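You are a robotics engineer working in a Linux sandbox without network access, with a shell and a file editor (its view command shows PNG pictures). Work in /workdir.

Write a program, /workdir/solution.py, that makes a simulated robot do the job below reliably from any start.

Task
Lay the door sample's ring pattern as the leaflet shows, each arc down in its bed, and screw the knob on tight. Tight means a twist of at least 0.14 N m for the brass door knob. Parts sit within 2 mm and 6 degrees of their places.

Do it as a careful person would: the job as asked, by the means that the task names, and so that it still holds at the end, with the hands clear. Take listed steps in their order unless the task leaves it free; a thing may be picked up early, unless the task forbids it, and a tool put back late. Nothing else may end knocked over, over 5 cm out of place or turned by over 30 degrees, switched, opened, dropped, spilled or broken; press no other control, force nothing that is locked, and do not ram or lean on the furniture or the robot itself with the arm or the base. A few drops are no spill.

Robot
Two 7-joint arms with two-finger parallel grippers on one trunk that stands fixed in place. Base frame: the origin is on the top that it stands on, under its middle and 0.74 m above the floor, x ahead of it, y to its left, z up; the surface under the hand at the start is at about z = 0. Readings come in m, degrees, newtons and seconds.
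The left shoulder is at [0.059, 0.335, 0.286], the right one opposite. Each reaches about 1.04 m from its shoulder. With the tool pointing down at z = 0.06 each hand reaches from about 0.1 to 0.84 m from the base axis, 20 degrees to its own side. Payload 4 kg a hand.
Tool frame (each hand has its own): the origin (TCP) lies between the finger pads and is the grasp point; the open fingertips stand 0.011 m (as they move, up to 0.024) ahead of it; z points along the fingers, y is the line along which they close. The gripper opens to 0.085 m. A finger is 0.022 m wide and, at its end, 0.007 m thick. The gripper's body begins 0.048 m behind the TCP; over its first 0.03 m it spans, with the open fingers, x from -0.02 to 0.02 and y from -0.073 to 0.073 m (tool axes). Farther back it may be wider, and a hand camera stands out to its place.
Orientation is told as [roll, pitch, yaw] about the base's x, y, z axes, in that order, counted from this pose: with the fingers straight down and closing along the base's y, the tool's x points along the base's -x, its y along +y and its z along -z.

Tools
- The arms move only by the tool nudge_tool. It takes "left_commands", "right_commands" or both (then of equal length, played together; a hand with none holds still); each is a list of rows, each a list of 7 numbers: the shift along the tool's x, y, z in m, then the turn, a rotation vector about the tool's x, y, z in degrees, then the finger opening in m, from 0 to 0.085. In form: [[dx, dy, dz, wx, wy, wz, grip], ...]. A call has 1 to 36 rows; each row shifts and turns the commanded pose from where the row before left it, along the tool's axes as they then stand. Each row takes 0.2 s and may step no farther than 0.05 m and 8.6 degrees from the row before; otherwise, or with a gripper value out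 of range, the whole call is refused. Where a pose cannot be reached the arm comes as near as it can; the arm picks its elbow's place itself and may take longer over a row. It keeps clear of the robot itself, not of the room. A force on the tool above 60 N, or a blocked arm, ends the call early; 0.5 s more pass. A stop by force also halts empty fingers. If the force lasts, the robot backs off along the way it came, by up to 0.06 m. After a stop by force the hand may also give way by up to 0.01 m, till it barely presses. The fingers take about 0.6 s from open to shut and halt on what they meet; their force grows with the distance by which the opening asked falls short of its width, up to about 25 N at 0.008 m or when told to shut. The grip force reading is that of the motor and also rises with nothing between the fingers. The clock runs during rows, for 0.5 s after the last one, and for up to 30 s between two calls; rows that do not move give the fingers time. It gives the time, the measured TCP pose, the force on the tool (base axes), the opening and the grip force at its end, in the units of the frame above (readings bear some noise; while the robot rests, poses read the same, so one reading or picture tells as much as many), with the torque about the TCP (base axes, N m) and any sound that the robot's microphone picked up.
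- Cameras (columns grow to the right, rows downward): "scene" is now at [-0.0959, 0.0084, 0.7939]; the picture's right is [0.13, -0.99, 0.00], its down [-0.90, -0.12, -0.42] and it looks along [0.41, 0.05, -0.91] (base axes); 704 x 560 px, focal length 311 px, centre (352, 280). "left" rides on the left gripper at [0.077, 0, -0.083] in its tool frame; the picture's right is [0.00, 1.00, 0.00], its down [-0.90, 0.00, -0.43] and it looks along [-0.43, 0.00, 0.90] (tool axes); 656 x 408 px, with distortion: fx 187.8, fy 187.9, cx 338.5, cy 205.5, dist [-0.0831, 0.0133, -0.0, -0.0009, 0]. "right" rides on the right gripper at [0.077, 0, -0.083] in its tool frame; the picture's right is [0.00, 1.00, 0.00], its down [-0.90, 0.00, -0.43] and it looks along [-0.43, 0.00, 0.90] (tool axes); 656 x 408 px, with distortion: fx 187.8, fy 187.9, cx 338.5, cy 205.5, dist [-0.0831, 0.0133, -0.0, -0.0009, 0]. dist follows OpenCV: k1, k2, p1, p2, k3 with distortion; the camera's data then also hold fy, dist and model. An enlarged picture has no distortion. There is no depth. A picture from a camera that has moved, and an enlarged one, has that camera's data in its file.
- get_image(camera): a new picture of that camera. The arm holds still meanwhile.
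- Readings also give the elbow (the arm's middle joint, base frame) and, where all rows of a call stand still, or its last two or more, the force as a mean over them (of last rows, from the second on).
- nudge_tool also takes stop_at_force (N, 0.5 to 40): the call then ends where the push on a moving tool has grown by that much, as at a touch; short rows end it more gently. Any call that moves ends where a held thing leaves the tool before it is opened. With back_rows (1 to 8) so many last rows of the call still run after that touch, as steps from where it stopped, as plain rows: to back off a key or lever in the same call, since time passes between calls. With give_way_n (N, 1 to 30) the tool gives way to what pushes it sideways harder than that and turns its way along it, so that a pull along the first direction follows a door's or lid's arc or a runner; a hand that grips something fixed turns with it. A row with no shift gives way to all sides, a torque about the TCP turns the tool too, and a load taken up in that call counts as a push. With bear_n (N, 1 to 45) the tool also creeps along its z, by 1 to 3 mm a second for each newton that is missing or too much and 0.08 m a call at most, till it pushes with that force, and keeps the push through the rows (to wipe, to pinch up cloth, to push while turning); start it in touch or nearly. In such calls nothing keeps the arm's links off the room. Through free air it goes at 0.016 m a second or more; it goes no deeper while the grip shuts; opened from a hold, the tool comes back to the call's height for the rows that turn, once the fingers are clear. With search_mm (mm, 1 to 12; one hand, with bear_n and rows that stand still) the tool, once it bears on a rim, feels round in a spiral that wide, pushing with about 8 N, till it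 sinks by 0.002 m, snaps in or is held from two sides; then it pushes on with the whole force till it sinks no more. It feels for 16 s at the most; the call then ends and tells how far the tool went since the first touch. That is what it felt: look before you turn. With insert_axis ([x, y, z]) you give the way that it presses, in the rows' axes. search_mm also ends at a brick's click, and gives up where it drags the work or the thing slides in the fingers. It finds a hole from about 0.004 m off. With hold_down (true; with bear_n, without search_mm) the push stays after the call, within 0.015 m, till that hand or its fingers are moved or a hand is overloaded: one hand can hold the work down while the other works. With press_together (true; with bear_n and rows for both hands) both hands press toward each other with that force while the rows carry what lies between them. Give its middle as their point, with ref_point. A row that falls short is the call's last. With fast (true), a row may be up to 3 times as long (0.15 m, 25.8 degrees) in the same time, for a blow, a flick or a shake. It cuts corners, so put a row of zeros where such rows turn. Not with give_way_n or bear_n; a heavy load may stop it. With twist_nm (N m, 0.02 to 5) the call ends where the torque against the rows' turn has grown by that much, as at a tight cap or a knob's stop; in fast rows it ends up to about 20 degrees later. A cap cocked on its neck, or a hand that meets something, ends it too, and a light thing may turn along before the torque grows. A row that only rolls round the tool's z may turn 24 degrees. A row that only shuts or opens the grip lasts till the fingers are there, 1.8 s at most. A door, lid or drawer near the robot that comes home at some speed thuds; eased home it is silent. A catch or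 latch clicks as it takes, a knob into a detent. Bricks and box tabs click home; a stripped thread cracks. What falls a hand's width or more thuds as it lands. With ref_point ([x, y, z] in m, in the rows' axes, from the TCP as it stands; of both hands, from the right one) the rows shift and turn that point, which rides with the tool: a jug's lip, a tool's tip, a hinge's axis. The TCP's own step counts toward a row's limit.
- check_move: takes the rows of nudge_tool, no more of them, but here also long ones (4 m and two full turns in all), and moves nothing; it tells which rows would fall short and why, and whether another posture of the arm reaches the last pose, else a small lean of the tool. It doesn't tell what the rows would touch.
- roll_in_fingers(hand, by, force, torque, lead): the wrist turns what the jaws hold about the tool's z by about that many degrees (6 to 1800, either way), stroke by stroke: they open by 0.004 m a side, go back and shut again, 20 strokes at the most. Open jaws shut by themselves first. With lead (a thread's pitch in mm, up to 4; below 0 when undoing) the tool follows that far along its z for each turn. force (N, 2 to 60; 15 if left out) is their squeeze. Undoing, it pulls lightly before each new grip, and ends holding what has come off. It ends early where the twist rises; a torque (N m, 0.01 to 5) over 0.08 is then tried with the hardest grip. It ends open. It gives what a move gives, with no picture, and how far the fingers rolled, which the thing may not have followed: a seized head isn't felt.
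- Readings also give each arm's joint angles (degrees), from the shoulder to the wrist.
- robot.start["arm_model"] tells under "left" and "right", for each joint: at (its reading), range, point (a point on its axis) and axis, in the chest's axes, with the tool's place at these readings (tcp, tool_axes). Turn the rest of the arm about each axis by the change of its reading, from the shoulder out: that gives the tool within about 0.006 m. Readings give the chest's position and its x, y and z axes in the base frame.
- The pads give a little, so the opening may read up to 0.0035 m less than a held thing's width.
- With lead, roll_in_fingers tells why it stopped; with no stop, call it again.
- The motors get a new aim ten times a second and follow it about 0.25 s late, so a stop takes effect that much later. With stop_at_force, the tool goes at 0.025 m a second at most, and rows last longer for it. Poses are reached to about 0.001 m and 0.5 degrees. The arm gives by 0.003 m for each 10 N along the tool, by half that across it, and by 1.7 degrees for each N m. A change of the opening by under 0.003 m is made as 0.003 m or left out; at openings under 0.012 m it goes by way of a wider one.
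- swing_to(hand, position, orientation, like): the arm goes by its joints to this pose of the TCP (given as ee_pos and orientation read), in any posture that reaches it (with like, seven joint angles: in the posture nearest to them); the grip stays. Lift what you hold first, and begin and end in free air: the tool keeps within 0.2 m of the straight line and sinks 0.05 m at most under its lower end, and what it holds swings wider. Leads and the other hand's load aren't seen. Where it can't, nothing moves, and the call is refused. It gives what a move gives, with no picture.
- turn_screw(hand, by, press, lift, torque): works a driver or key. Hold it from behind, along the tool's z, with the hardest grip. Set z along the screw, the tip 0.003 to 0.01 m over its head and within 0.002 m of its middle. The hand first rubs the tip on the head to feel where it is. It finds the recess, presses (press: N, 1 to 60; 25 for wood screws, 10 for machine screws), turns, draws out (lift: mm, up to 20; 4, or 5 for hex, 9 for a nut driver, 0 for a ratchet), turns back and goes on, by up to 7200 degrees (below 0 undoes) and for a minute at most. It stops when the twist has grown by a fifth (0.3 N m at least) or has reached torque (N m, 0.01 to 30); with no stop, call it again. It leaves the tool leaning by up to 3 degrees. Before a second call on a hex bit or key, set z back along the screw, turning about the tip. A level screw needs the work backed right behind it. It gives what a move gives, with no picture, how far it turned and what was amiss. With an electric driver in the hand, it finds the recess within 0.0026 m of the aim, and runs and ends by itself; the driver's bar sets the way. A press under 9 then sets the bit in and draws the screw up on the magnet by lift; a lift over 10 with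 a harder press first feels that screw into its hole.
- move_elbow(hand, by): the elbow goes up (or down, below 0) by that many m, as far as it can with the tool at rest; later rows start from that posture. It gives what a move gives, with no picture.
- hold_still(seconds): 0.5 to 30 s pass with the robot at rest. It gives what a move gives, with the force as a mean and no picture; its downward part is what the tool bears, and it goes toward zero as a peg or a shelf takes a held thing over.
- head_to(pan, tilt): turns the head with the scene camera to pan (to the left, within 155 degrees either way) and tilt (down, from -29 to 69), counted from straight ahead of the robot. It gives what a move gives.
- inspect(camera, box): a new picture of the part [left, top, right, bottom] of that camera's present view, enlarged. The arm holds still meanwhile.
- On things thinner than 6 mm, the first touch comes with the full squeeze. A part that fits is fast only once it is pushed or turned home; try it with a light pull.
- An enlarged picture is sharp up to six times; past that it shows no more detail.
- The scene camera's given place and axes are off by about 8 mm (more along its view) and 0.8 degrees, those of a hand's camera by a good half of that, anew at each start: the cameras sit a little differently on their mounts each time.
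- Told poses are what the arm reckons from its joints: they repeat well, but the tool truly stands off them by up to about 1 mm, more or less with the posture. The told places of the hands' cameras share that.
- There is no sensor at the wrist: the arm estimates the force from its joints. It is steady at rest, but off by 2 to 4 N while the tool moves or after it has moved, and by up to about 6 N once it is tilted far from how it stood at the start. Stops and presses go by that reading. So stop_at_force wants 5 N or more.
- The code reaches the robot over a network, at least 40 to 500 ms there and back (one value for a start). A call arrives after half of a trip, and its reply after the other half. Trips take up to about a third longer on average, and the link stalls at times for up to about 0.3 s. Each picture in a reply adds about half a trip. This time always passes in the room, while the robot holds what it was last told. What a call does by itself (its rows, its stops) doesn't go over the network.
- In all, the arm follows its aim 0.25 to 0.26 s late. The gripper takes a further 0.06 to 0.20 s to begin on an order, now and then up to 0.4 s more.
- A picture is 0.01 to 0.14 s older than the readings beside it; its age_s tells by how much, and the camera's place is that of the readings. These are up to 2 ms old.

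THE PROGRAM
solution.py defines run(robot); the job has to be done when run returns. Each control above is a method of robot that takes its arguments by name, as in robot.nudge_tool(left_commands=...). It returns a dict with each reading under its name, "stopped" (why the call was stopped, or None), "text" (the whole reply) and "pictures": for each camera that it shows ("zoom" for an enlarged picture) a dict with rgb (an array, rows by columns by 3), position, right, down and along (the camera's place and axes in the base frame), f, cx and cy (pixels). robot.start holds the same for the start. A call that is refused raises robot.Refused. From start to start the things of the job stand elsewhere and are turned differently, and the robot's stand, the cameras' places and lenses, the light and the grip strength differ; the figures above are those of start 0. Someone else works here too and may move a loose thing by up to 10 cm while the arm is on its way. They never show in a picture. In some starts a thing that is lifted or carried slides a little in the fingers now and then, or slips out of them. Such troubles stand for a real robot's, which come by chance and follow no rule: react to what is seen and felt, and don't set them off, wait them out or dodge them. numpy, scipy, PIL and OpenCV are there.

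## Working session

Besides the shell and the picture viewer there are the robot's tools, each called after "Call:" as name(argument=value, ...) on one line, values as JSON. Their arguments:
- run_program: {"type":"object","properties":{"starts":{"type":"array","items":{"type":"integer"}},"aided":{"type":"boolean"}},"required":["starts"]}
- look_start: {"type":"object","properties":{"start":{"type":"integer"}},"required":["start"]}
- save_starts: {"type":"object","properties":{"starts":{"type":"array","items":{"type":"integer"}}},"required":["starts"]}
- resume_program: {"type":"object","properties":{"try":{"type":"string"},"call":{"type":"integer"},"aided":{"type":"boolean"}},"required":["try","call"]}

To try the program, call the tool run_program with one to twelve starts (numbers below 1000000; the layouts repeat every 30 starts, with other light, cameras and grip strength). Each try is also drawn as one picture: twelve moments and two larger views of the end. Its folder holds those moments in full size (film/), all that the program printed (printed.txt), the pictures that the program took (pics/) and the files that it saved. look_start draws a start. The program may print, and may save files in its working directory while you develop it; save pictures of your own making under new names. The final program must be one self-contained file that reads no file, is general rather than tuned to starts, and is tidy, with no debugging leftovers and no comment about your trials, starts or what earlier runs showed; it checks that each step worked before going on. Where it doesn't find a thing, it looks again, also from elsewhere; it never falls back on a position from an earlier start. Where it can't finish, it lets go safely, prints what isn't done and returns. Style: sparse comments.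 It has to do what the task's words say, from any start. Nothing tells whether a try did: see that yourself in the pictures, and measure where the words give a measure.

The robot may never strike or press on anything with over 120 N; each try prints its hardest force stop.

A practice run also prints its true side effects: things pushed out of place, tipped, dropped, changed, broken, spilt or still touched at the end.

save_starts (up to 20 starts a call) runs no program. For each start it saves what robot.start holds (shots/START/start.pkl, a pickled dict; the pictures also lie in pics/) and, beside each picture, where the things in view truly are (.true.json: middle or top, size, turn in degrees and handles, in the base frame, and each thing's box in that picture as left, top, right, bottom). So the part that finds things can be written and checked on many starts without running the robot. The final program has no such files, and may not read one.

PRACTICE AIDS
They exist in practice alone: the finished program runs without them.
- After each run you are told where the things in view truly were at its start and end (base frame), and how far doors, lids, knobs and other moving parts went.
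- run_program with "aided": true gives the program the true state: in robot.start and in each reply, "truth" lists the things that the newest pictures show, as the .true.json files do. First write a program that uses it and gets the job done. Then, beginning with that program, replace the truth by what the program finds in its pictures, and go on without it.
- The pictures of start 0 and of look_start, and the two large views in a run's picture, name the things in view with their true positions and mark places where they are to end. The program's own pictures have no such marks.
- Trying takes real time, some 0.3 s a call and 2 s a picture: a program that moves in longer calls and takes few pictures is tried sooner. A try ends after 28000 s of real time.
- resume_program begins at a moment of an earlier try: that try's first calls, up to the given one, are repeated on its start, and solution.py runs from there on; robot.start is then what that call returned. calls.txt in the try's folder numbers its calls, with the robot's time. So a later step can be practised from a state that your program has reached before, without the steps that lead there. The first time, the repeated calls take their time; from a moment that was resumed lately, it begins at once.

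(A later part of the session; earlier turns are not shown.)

```bash
cd /workdir; ls; ls src dev; wc -l src/*.py; cat dev/build.sh; cat dev/ev.sh
```

```text
dev
pics
runs
shots
solution.py
src
src_bak3
start0
v
dev:
build.sh
cal0.py
cal1.npy
cal1.py
cal2.py
e10.py
e3.py
e4.py
e5.py
e6.py
e7.py
e8.py
e9.py
ev.sh
hook.py
kin0.py
lib.py
mk_takes.py
mont.py
room.py
show.py
t1.py
t10.py
t11.py
t12.py
t13.py
t14.py
t15.py
t16.py
t17.py
t18.py
t19.py
t2.py
t20.py
t21.py
t22.py
t23.py
t24.py
t25.py
t26.py
t27.py
t28.py
t29.py
t3.py
t30.py
t31.py
t32.py
t33.py
t34.py
t35.py
t36.py
t37.py
t38.py
t39.py
t4.py
t40.py
t41.py
t42.py
t43.py
t5.py
t6.py
t7.py
t8.py
t9.py
x1.py
x2.py
x3.py
x4.py
x5.py
x6.py
x7.py
x8.py

src:
a_geom.py
b_vision.py
c_fixtures.py
d_motion.py
e_rig.py
f_plan.py
g_look.py
h_job.py
z_run.py
  274 src/a_geom.py
  341 src/b_vision.py
   73 src/c_fixtures.py
  175 src/d_motion.py
  152 src/e_rig.py
  173 src/f_plan.py
  258 src/g_look.py
  247 src/h_job.py
   10 src/z_run.py
 1703 total
cd /workdir; cat src/[a-h]_*.py dev/hook.py dev/${1:-x6}.py > solution.py; python -c "import ast;ast.parse(open('solution.py').read())"
for d in /workdir/runs/$1*; do echo "-- $(basename $d): $(grep -c == $d/notes.txt) takes, $(grep -c relay $d/notes.txt) relays"; grep -E "TROUBLE|UNSEATED|MOVED|SLID|SEARCH|search|stray|  knob" $d/notes.txt | cut -c1-130 | paste -sd'|'; done
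```

```bash
cd /workdir; cat src/a_geom.py src/b_vision.py
```

```text
"""Lay the door sample's arcs in their beds in the leaflet's order, then screw the knob on."""
import itertools
from collections import Counter
from contextlib import suppress
from dataclasses import dataclass, replace

import cv2
import numpy as np
from scipy.ndimage import map_coordinates
from scipy.optimize import least_squares
from scipy.spatial.transform import Rotation

DEG = np.pi / 180
HANDS = ("left", "right")
DOWN = np.diag([-1.0, 1.0, -1.0, 1.0])

# A part's frame lies on its top face; an arc's at mid length, with x towards its convex side.
ARCS = {"inner": (0.0335, 90), "middle": (0.0665, 45), "outer": (0.0995, 45), "corner": (0.0295, 45)}
ARC_WIDTH, ARC_HEIGHT, END_GAP = 0.015, 0.014, 0.00175
KNOB_PROFILE = ((0.0, 0.013), (0.003, 0.016), (0.013, 0.016), (0.018, 0.0085), (0.031, 0.0085), (0.033, 0.011), (0.037, 0.011))
KNOB_HEIGHT, KNOB_WIDTH, KNOB_LIE = 0.037, 0.032, 78

# The door's frame lies on the table under the stud, with x away from the name plate.
DOOR_HALF, DOOR_TOP, BED_FLOOR, WALL_TOP, WALL_OFFSET, CORNER_CENTRE = 0.13, 0.016, 0.018, 0.021, 0.00925, 0.12
TABLE_HALF, TABLE_BACK = 0.63, 0.415

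# The leaflet's frame lies on the table in the middle of its foot, with x towards its back.
LEAFLET_HALF, LEAFLET_TOP, LEAFLET_LEAN, LEAFLET_DEPTH = 0.21, 0.265, 0.505, 0.195

# The leaflet's steps: the kind of arc, and each bed's bearing from the stud with its colour.
STEPS = (
    ("inner", {180: "teal", 0: "cream"}),
    ("middle", {45: "gold", -45: "cream", -135: "gold", 135: "cream"}),
    ("outer", {45: "teal", -45: "gold", -135: "teal", 135: "gold"}),
    ("corner", {45: "cream", -45: "cream", -135: "cream", 135: "cream"}),
)
COLOURS = {kind: set(colours.values()) for kind, colours in STEPS}


def frame(position=(0, 0, 0), turn=(0, 0, 0)):
    matrix = np.eye(4)
    matrix[:3, :3] = Rotation.from_rotvec(turn).as_matrix()
    matrix[:3, 3] = position
    return matrix


def flat(x=0.0, y=0.0, z=0.0, yaw=0.0):
    return frame((x, y, z), (0, 0, yaw))


def between(start, end):
    """Shift and rotation vector that lead from one frame to another, in the first one's axes."""
    step = np.linalg.inv(start) @ end
    return np.r_[step[:3, 3], Rotation.from_matrix(step[:3, :3]).as_rotvec()]


def apply(matrix, points):
    return np.asarray(points) @ matrix[:3, :3].T + matrix[:3, 3]


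def local(matrix, points):
    return (np.asarray(points) - matrix[:3, 3]) @ matrix[:3, :3]


def yaw_of(matrix):
    return np.arctan2(matrix[1, 0], matrix[0, 0])


def tilt_of(matrix):
    return np.arccos(min(1.0, abs(matrix[2, 2])))


def spokes(angles):
    return np.stack([np.cos(angles), np.sin(angles), np.zeros_like(angles)], -1)


def arc_line(kind, offset, count, trim=END_GAP):
    """Points along an arc, offset from its centre line, and their radial directions."""
    radius, half = ARCS[kind]
    reach = half * DEG - np.arcsin(trim / (radius + offset))
    radial = spokes(np.linspace(-reach, reach, count))
    return radial * (radius + offset) - (radius, 0, 0), radial


ARC_SIDES = (slice(0, 40), slice(40, 52), slice(52, 92), slice(92, 104))
ARC_ENDS = np.r_[ARC_SIDES[1], ARC_SIDES[3]]


def arc_edges(kind, offsets=(-0.0074, 0.0069), gap=0.002, clear=0.0015):
    """Points round an arc and their outward normals; by default where its top face's rounded rim shows."""
    radius, half = ARCS[kind]
    points, normals = [], []
    for side, offset in zip((-1, 1), offsets):
        line, radial = arc_line(kind, offset, 40, gap + clear)
        along, across = spokes(side * DEG * np.array([half, half + 90.0]))
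        end = (radius + np.linspace(offsets[0] + clear, offsets[1] - clear, 12)[:, None]) * along - gap * across - (radius, 0, 0)
        points += [line, end]
        normals += [side * radial, np.tile(across, (12, 1))]
    return np.vstack(points), np.vstack(normals)


def outside(gaps):
    """Distance from a solid, given the distances from its pairs of faces."""
    return np.linalg.norm(np.maximum(gaps, 0), axis=-1) + np.minimum(gaps.max(-1), 0)


def box_distance(points, low, high):
    return outside(np.maximum(np.subtract(low, points), np.subtract(points, high)))


def box_corners(low, high):
    return np.array(list(itertools.product(*zip(low, high))))


def rod_distance(points, start, end, radius):
    along = np.clip((points - start) @ (end - start) / ((end - start) @ (end - start)), 0, 1)
    return np.linalg.norm(points - start - along[..., None] * (end - start), axis=-1) - radius


@dataclass(eq=False)
class Part:
    kind: str
    colour: str
    pose: np.ndarray
    score: float = 1.0

    @property
    def place(self):
        return self.pose[:3, 3]

    @property
    def height(self):
        return KNOB_HEIGHT if self.kind == "knob" else ARC_HEIGHT

    @property
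    def length(self):
        return KNOB_WIDTH if self.kind == "knob" else 2 * ARCS[self.kind][0] * ARCS[self.kind][1] * DEG

    @property
    def name(self):
        return "brass knob" if self.kind == "knob" else f"{self.colour} {self.kind} arc"

    @property
    def on_table(self):
        return abs(self.place[2] - self.height) < 0.002 and self.pose[2, 2] > np.cos(2 * DEG)

    @property
    def toppled(self):
        return (self.pose[2, 2] if self.kind == "knob" else abs(self.pose[2, 2])) < 0.5

    def at(self, pose):
        return Part(self.kind, self.colour, pose, self.score)

    def tipped(self, degrees, axis=(0, 1, 0)):
        """The part resting on the table at the origin, tipped about an axis."""
        turn = frame(turn=np.multiply(axis, degrees * DEG))
        points = self.at(turn).points()
        return self.at(frame(-np.r_[points.mean(0)[:2], points[:, 2].min()]) @ turn)

    def slid(self, distance):
        """An arc moved along its own curve."""
        radius = ARCS[self.kind][0]
        return self.at(self.pose @ flat(-radius, yaw=distance / radius) @ flat(radius))

    def slices(self):
        """Convex pieces of the part's body, as points in the base frame."""
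        if self.kind == "knob":
            circle = spokes(np.linspace(0, 2 * np.pi, 24, endpoint=False))
            ribs = [circle * radius - (0, 0, depth) for depth, radius in KNOB_PROFILE]
        else:
            sides = [arc_line(self.kind, side * ARC_WIDTH / 2, 13)[0] for side in (-1, 1)]
            ribs = np.stack(sides + [side - (0, 0, ARC_HEIGHT) for side in sides], 1)
        return [apply(self.pose, np.vstack(pair)) for pair in zip(ribs[:-1], ribs[1:])]

    def edges(self):
        return knob_edges() if self.kind == "knob" else arc_edges(self.kind)

    def points(self):
        return np.vstack(self.slices())

    def core(self):
        """Points along the middle of the part's body."""
        line = np.zeros((1, 3)) if self.kind == "knob" else arc_line(self.kind, 0, 15, 0.005)[0]
        return apply(self.pose, line - (0, 0, 0.007))

    def distance(self, points):
        x, y, z = local(self.pose, points).T
        upright = abs(z + self.height / 2) - self.height / 2
        if self.kind == "knob":
            return outside(np.c_[np.hypot(x, y) - KNOB_WIDTH / 2, upright])
        radius, half = ARCS[self.kind]
        beyond = (abs(np.arctan2(y, x + radius)) - half * DEG) * radius + END_GAP
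        return outside(np.c_[abs(np.hypot(x + radius, y) - radius) - ARC_WIDTH / 2, beyond, upright])


def beds():
    """Every arc as it lies in its bed, in the door's frame, grouped by the leaflet's steps."""
    steps = []
    for kind, colours in STEPS:
        radius = ARCS[kind][0]
        seat = flat(radius, 0, BED_FLOOR + ARC_HEIGHT)
        if kind == "corner":
            seat = flat(CORNER_CENTRE * np.sqrt(2), yaw=np.pi) @ seat
        steps.append([Part(kind, colour, flat(yaw=bearing * DEG) @ seat) for bearing, colour in colours.items()])
    return steps


def knob_seat():
    return Part("knob", "brass", flat(z=BED_FLOOR + KNOB_HEIGHT))


def departure(part, moved):
    """How far a part has moved, at the most."""
    return np.linalg.norm(moved.core() - part.core(), axis=1).max()


def overlap(part, others):
    return any(part.distance(other.core()).min() < 0 for other in others)


def door_walls():
    """Points along the tops of the beds' walls and their normals, in the door's frame."""
    points, normals = [], []
    for bed in itertools.chain(*beds()):
        line, normal = arc_edges(bed.kind, (-WALL_OFFSET, WALL_OFFSET), 0.0, 0.004)
        points.append(apply(bed.pose, line[::2] + (0, 0, WALL_TOP - bed.place[2])))
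        normals.append(normal[::2] @ bed.pose[:3, :3].T)
    return np.vstack(points), np.vstack(normals)


def door_rim():
    """Points along the door's upper edge and their normals."""
    side = np.c_[np.full(60, DOOR_HALF), np.linspace(-0.97, 0.97, 60) * DOOR_HALF, np.full(60, DOOR_TOP)]
    turns = [flat(yaw=quarter * np.pi / 2) for quarter in range(4)]
    return np.vstack([apply(turn, side) for turn in turns]), np.repeat([turn[:3, 0] for turn in turns], 60, axis=0)


def knob_edges():
    """The rims of the knob's top and of its head, with their outward normals."""
    circle = spokes(np.linspace(0, 2 * np.pi, 48, endpoint=False))
    return np.vstack([circle * radius - (0, 0, depth) for depth, radius in KNOB_PROFILE[:2]]), np.vstack([circle, circle])


def leaflet_edges():
    """Points along the leaflet's foot and sides, with their outward normals."""
    up, across = np.array([LEAFLET_LEAN, 0, 1]), np.array([0, 1.0, 0])
    foot = np.linspace(-0.97, 0.97, 80)[:, None] * LEAFLET_HALF * across
    side = np.linspace(0.005, 0.15, 25)[:, None] * up
    points = np.vstack([foot, side + LEAFLET_HALF * across, side - LEAFLET_HALF * across]) + 0.001 * up
    return points, np.repeat([-up / np.linalg.norm(up), across, -across], [80, 25, 25], axis=0)


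def leaflet_corners():
    top = LEAFLET_TOP * LEAFLET_LEAN
    return np.array([(x, y, z) for y in (-LEAFLET_HALF, LEAFLET_HALF) for x, z in ((0, 0), (top, LEAFLET_TOP), (LEAFLET_DEPTH, 0))])


def fingertip(opening):
    """How far the fingertips stand ahead of the TCP."""
    return 0.0238 - 0.0128 * ((opening - 0.008) / 0.077) ** 2


def finger_ribs(opening):
    """Corners of both fingers' cross-sections from the tip to the palm, in the tool's frame."""
    half, tip = opening / 2, fingertip(opening)
    sections = ((tip, 0.011, half, half + 0.007), (tip - 0.010, 0.011, half, half + 0.0135), (tip - 0.037, 0.011, half, half + 0.0135),
                (tip - 0.050, 0.020, half / 2, half + 0.024), (-0.073, 0.020, 0, 0.062 + half / 4))
    return np.array([[[(x, side * y, z) for x in (-depth, depth) for y in (inner, outer)]
                      for z, depth, inner, outer in sections] for side in (-1, 1)])


WALLS, RIM = (*door_walls(), "wall"), (*door_rim(), "first")
PARTS = list(itertools.chain(*beds(), [knob_seat()]))
INVENTORY = Counter(part.name for part in PARTS)


FINEST_PIXEL, BLOB_HEIGHT = 0.00025, 0.02
NUDGES = [frame(step[:3], step[3:]) for step in np.eye(6) * 1e-5]
ON_TABLE = (0.02, 0.02, 1e-4, 1e-4, 1e-4, 0.5)
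ANYHOW = (0.02, 0.02, 0.02, 0.3, 0.3, 0.5)


class View:
    """A picture without distortion; mount corrects the camera's told place."""

    def __init__(self, camera, picture, mount, distance=1.0):
        self.camera, self.mount = camera, mount
        self.told = camera_frame(picture)
        scale = min(1.0, distance / picture["f"] / FINEST_PIXEL)
        self.focal = picture["f"] * scale
        self.centre = np.array([picture["cx"], picture["cy"]]) * scale - 0.5
        rgb = cv2.resize(np.asarray(picture["rgb"], np.float32), None, fx=scale, fy=scale, interpolation=cv2.INTER_AREA)
        self.log = np.log(cv2.GaussianBlur(rgb, (0, 0), 0.8) + 12)
        red, green, blue = np.moveaxis(self.log, 2, 0)
        self.warm, self.green, self.light = red - blue, 2 * green - red - blue, (red + green) / 2
        self.hidden, self.blockers = np.zeros(self.warm.shape, np.uint8), []

    @property
    def pose(self):
        return self.told @ self.mount

    def project(self, points):
        rays = local(self.pose, points)
        return rays[..., :2] / np.maximum(rays[..., 2:], 1e-3) * self.focal + self.centre

    def ground(self, pixels, height):
        pose = self.pose
        rays = np.c_[(pixels - self.centre) / self.focal, np.ones(len(pixels))] @ pose[:3, :3].T
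        return pose[:3, 3] + rays * (height - pose[2, 3]) / np.minimum(rays[:, 2:], -1e-3)

    def sample(self, image, points):
        pixels = self.project(points)
        where = [pixels[..., 1], pixels[..., 0]]
        if image.ndim == 2:
            return map_coordinates(image, where, order=1, cval=np.nan, output=float)
        return np.stack([map_coordinates(image[..., c], where, order=1, cval=np.nan) for c in range(3)], -1)

    def silhouette(self, pieces, grow=0):
        mask = np.zeros_like(self.hidden)
        for piece in pieces:
            piece = piece[local(self.pose, piece)[:, 2] > 0.005]
            if len(piece) < 3:
                continue
            hull = cv2.convexHull(np.clip(self.project(piece) * 8, -1e5, 1e5).round().astype(np.int32))
            cv2.fillConvexPoly(mask, hull, 1, shift=3)
        return cv2.dilate(mask, np.ones((2 * grow + 1,) * 2, np.uint8))

    def hide(self, pieces=()):
        """Mark what the robot and these further convex pieces cover."""
        self.hidden = self.silhouette(self.blockers + list(pieces), 2)

    def pixel_size(self, point):
        return max(0.03, local(self.pose, point)[2]) / self.focal


def camera_frame(picture):
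    axes = np.array([picture["right"], picture["down"], picture["along"]]).T
    return frame(picture["position"], Rotation.from_matrix(axes).as_rotvec())


def find_edges(view, points, normals, span, style):
    """Search along each normal; gives the pixels found, their normals and which of them count.

    style is "first" (the innermost edge), "strongest" or "wall" (the middle of a bright band).
    """
    size = view.pixel_size(points.mean(0))
    step = 0.4 * size
    flank = max(2, round(0.0011 / step)) if style == "wall" else 0
    half = int(max(span, 1.5 * size) / step) + flank + 1
    lines = points[:, None] + np.arange(-half, half + 1)[None, :, None] * step * normals[:, None]
    pixels = view.project(lines)
    tangent = view.project(points + step * np.cross(normals, np.linalg.svd(normals[::3])[2][2])) - pixels[:, half]
    across = tangent[:, ::-1] * (1, -1) / np.maximum(np.linalg.norm(tangent, axis=1, keepdims=True), 1e-9)
    pitch = np.maximum(np.abs(((pixels[:, half + 1] - pixels[:, half]) * across).sum(1)), 0.05)[:, None]
    if style == "wall":
        slope = np.gradient(view.sample(view.light, lines), axis=1) / pitch
        strength = np.pad((slope[:, :-2 * flank] - slope[:, 2 * flank:]) / 2, ((0, 0), (flank, flank)), "edge")
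    else:
        shades = np.exp(view.sample(view.log, lines))
        strength = np.sqrt((np.gradient(shades / shades.mean(1, keepdims=True), axis=1) ** 2).mean(2)) / pitch
    seen = np.isfinite(strength).all(1) & (np.nan_to_num(view.sample(view.hidden, lines), nan=1).max(1) == 0)
    strength = np.nan_to_num(strength)
    before, middle, after = strength[:, :-2], strength[:, 1:-1], strength[:, 2:]
    floor = np.maximum(0.025, 0.3 * strength.max(1, keepdims=True))
    peaks = (middle > before) & (middle >= after) & (middle > floor)
    index = (peaks if style == "first" else peaks * middle).argmax(1)
    rows = np.arange(len(points))
    low, top, high = before[rows, index], middle[rows, index], after[rows, index]
    part = np.clip((high - low) / np.maximum(4 * top - 2 * low - 2 * high, 1e-9), -0.5, 0.5)[:, None]
    found = pixels[rows, index + 1] + part * (pixels[rows, index + 2] - pixels[rows, index]) / 2
    return found, across, seen & peaks.any(1), seen


def fit(views, guess, models, spread, spans):
    """Move a frame until its model edges lie on the pictures'; spread is how far it may go, axis by axis.

    Each view has a model, a list of (points, normals, style).
    Gives the frame and, view by view, which points fit and which are in sight.
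    """
    clouds = [np.vstack([group[0] for group in model]) for model in models]
    pose, spread = guess, np.asarray(spread, float)

    def project(place):
        return np.vstack([view.project(apply(place, cloud)) for view, cloud in zip(views, clouds)])

    for span in spans:
        size = np.mean([view.pixel_size(apply(pose, cloud.mean(0))) for view, cloud in zip(views, clouds)])
        searches = [find_edges(view, apply(pose, line), normals @ pose[:3, :3].T, span, style)
                    for view, model in zip(views, models) for line, normals, style in model]
        found, across, good, seen = (np.concatenate(column) for column in zip(*searches))
        width = max(0.7, 0.0007 / size, span / size / 4)
        for _ in range(4):
            here = project(pose)
            miss = ((found - here) * across).sum(1)
            slopes = np.stack([((project(pose @ nudge) - here) * across).sum(1) / 1e-5 for nudge in NUDGES], 1)
            weight = good / (1 + (miss / width) ** 2) ** 2 / 2.0
            change = np.linalg.solve((slopes.T * weight) @ slopes + np.diag(spread ** -2),
                                     (slopes.T * weight) @ miss - between(guess, pose) / spread ** 2)
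            pose = pose @ frame(change[:3], change[3:])
    fits = good & (np.abs(miss) < max(1.0, 0.0007 / size))
    return pose, fits.reshape(len(views), -1), seen.reshape(len(views), -1)


def share(fits, seen):
    return fits.sum() / max(1, seen.sum())


def fit_part(views, part, spread, spans, pivot=np.eye(4), edges=None):
    """The part where the pictures show it; its score is the share of its edges in sight that fit.

    The spread is told in the axes of pivot, a frame in the part's.
    """
    points, normals = edges or part.edges()
    model = [(local(pivot, points), normals @ pivot[:3, :3], "strongest" if part.kind == "knob" else "first")]
    pose, fits, seen = fit(views, part.pose @ pivot, [model] * len(views), spread, spans)
    score = share(fits, seen) * (fits.sum() > 12)
    if part.kind != "knob":
        score = min(score, 0.3 + share(fits[:, ARC_ENDS], seen[:, ARC_ENDS]))
    return Part(part.kind, part.colour, pose @ np.linalg.inv(pivot), score), fits, seen


def outline(view, part, count=72):
    """Points round a part's silhouette, and their outward normals."""
    pieces = part.slices()
    hulls = [piece[cv2.convexHull(np.float32(view.project(piece)), returnPoints=False)[:, 0]] for piece in pieces]
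    starts, steps = np.vstack(hulls), np.vstack([np.roll(hull, -1, 0) - hull for hull in hulls])
    marks = np.r_[0, np.linalg.norm(view.project(starts + steps) - view.project(starts), axis=1).cumsum()]
    along, side = np.modf(np.interp(np.linspace(0, marks[-1], 8 * count, endpoint=False), marks, np.arange(len(marks))))
    starts, steps = starts[side.astype(int)], steps[side.astype(int)]
    points, normals = starts + along[:, None] * steps, np.cross(steps, starts - view.pose[:3, 3])
    normals /= np.linalg.norm(normals, axis=1, keepdims=True)
    inside = view.sample(view.silhouette(pieces), points + 1.5 * view.pixel_size(part.place) * normals) > 0.5
    rim = np.argsort(inside, kind="stable")[np.linspace(0, max(0, (~inside).sum() - 1), count).astype(int)]
    return points[rim], normals[rim]


def fit_outline(views, part, spread, spans):
    """Like fit_part, but by the silhouette; the spread is told in the base's axes."""
    for span in spans:
        middle = part.points().mean(0)
        models = [[(points - middle, normals, "strongest")] for points, normals in (outline(view, part) for view in views)]
        pose, fits, seen = fit(views, frame(middle), models, spread, [span])
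        part = Part(part.kind, part.colour, pose @ frame(-middle) @ part.pose, share(fits, seen) * (fits.sum() > 24))
    return part


def witnesses(views, part):
    """The views in which most of a part's place is in sight."""
    return [view for view in views if (view.sample(view.hidden, apply(part.pose, part.edges()[0])) == 0).mean() > 0.75]


def fit_along(fitter, part):
    """Fit a part; if an arc fits badly, try other places along its curve too, favouring the near ones."""
    fits = [fitter(part)]
    if part.kind != "knob" and fits[0].score < 0.88:
        fits += [fitter(part.slid(distance)) for distance in (0.004, -0.004, 0.008, -0.008, 0.012, -0.012)]
    return max(fits, key=lambda fitted: fitted.score - 15 * departure(part, fitted))


def fit_held(view, part, tool, sink):
    """A part between flat pads: an arc can slide along itself, and sink or pitch by about so much, but little else."""
    if part.toppled:
        return part
    if part.kind == "knob":
        return fit_part([view], part, (0.001, 0.001, sink, sink * 20, sink * 20, 1e-4), (0.004, 0.002, 0.0012))[0]
    radius, (points, normals) = ARCS[part.kind][0], part.edges()
    sight = local(part.pose, view.pose[:3, 3]) - points
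    facing = (sight * normals).sum(1) > 0.25 * np.linalg.norm(sight, axis=1)
    # An end that faces the camera shows two edges; with both in the model, one isn't taken for the other.
    points[ARC_ENDS[::2], 2] -= (ARC_HEIGHT - 0.0005) * facing[ARC_ENDS[::2]]

    def fitter(guess):
        x, y, _ = local(guess.pose, tool[:3, 3])
        spread, pivot = (0.0005, 0.0004, sink, sink * 20, 1e-4, 0.001 / radius), flat(-radius, yaw=np.arctan2(y, x + radius))
        return fit_part([view], guess, spread, (0.003, 0.002, 0.0015, 0.0012), pivot, (points, normals))[0]

    return fit_along(fitter, part)


def arc_colour(view, part):
    """The colour of an arc's top face, or None if that isn't one of the set."""
    face = apply(part.pose, np.vstack([arc_line(part.kind, offset, 25, 0.005)[0] for offset in (-0.003, 0, 0.003)]))
    face = face[view.sample(view.hidden, face) == 0]
    if len(face) < 9:
        return None
    warm, green = np.median(view.sample(view.warm, face)), np.median(view.sample(view.green, face))
    if warm < 0 and green > 0.17:
        return "teal"
    if warm > 0.1 and green > 0.17 and green + warm / 4 > 0.26:
        return "gold"
    return "cream" if -0.1 < warm < 0.45 and -0.05 < green < 0.2 else None


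def arc_guesses(view, top):
    """Smooth patches of the picture that have about the shape of an arc's top face at this height."""
    slope = np.sqrt((cv2.Sobel(view.log, -1, 1, 0) ** 2 + cv2.Sobel(view.log, -1, 0, 1) ** 2).mean(2)) / 8
    models = {kind: arc_line(kind, 0, 60)[0] for kind in ARCS}
    for limit in (0.02, 0.035, 0.055, 0.085):
        smooth = ((slope < limit) & (view.hidden == 0)).astype(np.uint8)
        _, labels, stats, _ = cv2.connectedComponentsWithStats(smooth, connectivity=4)
        for label in 1 + np.flatnonzero((stats[1:, 4] > 15) & (stats[1:, 4] < 60000)):
            left, upper, width, height, area = stats[label]
            pixels = np.argwhere(labels[upper:upper + height, left:left + width] == label)[::1 + area // 600, ::-1]
            patch = view.ground(pixels + (left, upper), top)
            weights = local(view.pose, patch)[:, 2] ** 3
            if weights.min() <= 0:
                continue
            middle = np.average(patch, 0, weights)
            variances, axes = np.linalg.eigh(np.cov(patch[:, :2].T, aweights=weights))
            across, along = ((patch - middle)[:, :2] @ axes).T
            outward = axes[:, 0] * (-1 if (across * along ** 2) @ weights > 0 else 1)
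            for kind, line in models.items():
                if not 0.7 < np.sqrt(variances[1]) / line[:, 1].std() < 1.3:
                    continue
                pose = flat(*middle, np.arctan2(outward[1], outward[0])) @ frame(-line.mean(0))
                radius = ARCS[kind][0]
                offset = np.linalg.norm(local(pose, patch) + (radius, 0, 0), axis=1) - radius
                if np.sqrt((offset ** 2).mean()) < 0.0058:
                    yield Part(kind, None, pose)


def find_arcs(view, wanted):
    """Arcs that a picture shows whole and flat on the table, at places for which wanted(point) holds."""
    found = []
    for guess in arc_guesses(view, ARC_HEIGHT):
        if not wanted(guess.place) or view.pixel_size(guess.place) > 0.002:
            continue
        if any(part.score > 0.9 and part.distance(guess.place[None])[0] < 0.002 and part.length >= guess.length for part in found):
            continue
        part, fits, seen = fit_part([view], guess, ON_TABLE, (0.006, 0.004, 0.002))
        sides = [fits[:, side].mean() for side in ARC_SIDES]
        if part.score > 0.78 and min(sides) > 0.4:
            part.colour = arc_colour(view, part)
            found += [part] if part.colour in COLOURS[part.kind] else []
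    return distinct(found)


def find_strays(views, wanted):
    """Arcs that lie anyhow, as several views agree on them; wanted(part) tells which may be."""
    found = []
    for view, top in itertools.product(views, (0.018, 0.035, 0.048)):
        for guess in arc_guesses(view, top):
            if not wanted(guess) or overlap(guess, [part for part in found if part.score > 0.85]):
                continue
            rough = fit_part([view], guess, ANYHOW, (0.006, 0.004, 0.002))[0]
            if rough.score < 0.65 or not wanted(rough):
                continue
            part = fit_along(lambda start: fit_part(views, start, ANYHOW, (0.006, 0.004, 0.002, 0.0015))[0], rough)
            colours = [arc_colour(witness, part) for witness in witnesses(views, part)]
            if part.score > 0.8 and len(colours) > 1 and len(set(colours)) == 1 and colours[0] in COLOURS[part.kind]:
                part.colour = colours[0]
                found += [part] if wanted(part) else []
    return distinct(found)


def distinct(parts):
    """The parts without those that overlap a better one."""
    kept = []
    for part in sorted(parts, key=lambda part: -part.score - part.length):
        if not overlap(part, kept):
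            kept.append(part)
    return kept


def blobs(view, colour, wanted):
    """Patches of a colour that have about a part's size, each as a mask with its place."""
    if colour == "cream":
        table = cv2.medianBlur((view.light * 40).astype(np.uint8), 75) / 40
        mask = (view.light > table + 0.3) & (abs(view.green - 0.08) < 0.12) & (abs(view.warm - 0.2) < 0.35)
    else:
        mask = (view.green > 0.15) & (view.warm < 0 if colour == "teal" else view.warm > 0.15)
    mask = cv2.morphologyEx((mask & (view.hidden == 0)).astype(np.uint8), cv2.MORPH_OPEN, np.ones((3, 3)))
    _, labels, stats, middles = cv2.connectedComponentsWithStats(mask)
    for label, place in enumerate(view.ground(middles[1:], BLOB_HEIGHT), 1):
        if 0.0004 < stats[label, 4] * view.pixel_size(place) ** 2 < 0.004 and wanted(place):
            yield labels == label, place


def cover(view, part, blob, place):
    """A part moved from the origin onto a blob; its score is the share of their areas that they have in common."""
    part = part.at(flat(*place[:2]) @ part.pose)
    shape = np.argwhere(view.silhouette(part.slices()))[:, ::-1]
    if len(shape):
        part.pose[:3, 3] += place - view.ground(shape.mean(0)[None], BLOB_HEIGHT)[0]
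    shape = view.silhouette(part.slices()) > 0
    part.score = (shape & blob).sum() / (shape | blob).sum()
    return part


def find_knobs(view, wanted):
    """Brass blobs with the outline of a standing knob."""
    guesses = [cover(view, knob_seat().tipped(0), *blob) for blob in blobs(view, "brass", wanted)]
    knobs = [fit_part([view], guess, ON_TABLE, (0.005, 0.003, 0.0012))[0] for guess in guesses if guess.score > 0.5]
    return [knob for knob in knobs if knob.score > 0.65]


def find_toppled(views, part, wanted):
    """Parts like this one that lie toppled on the table, as several views agree on them."""
    if part.kind == "knob":
        stances, turn = [part.tipped(KNOB_LIE), part.tipped(180)], 360
    else:
        stances, turn = [part.tipped(90).slid(roll * part.length) for roll in (0, 0.08, -0.08)] + [part.tipped(-90)], 180
    found = []
    for view, stance in itertools.product(views, stances):
        for blob in blobs(view, part.colour, wanted):
            guesses = [cover(view, stance.at(flat(yaw=yaw * DEG) @ stance.pose), *blob) for yaw in range(0, turn, 12)]
            guess = max(guesses, key=lambda guess: guess.score)
            if guess.score < 0.45:
                continue
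            fitted = fit_outline(views, guess, ANYHOW, (0.008, 0.005, 0.003, 0.002))
            scores = [fit_outline([witness], fitted, ON_TABLE, (0.0015,)).score for witness in witnesses(views, fitted)]
            foot = fitted.points()[:, 2].min()
            if len(scores) > 1 and np.mean(scores) > 0.55 and abs(foot) < 0.005 and fitted.toppled:
                found.append(Part(part.kind, part.colour, flat(z=-foot) @ fitted.pose, np.mean(scores)))
    return distinct(found)
```

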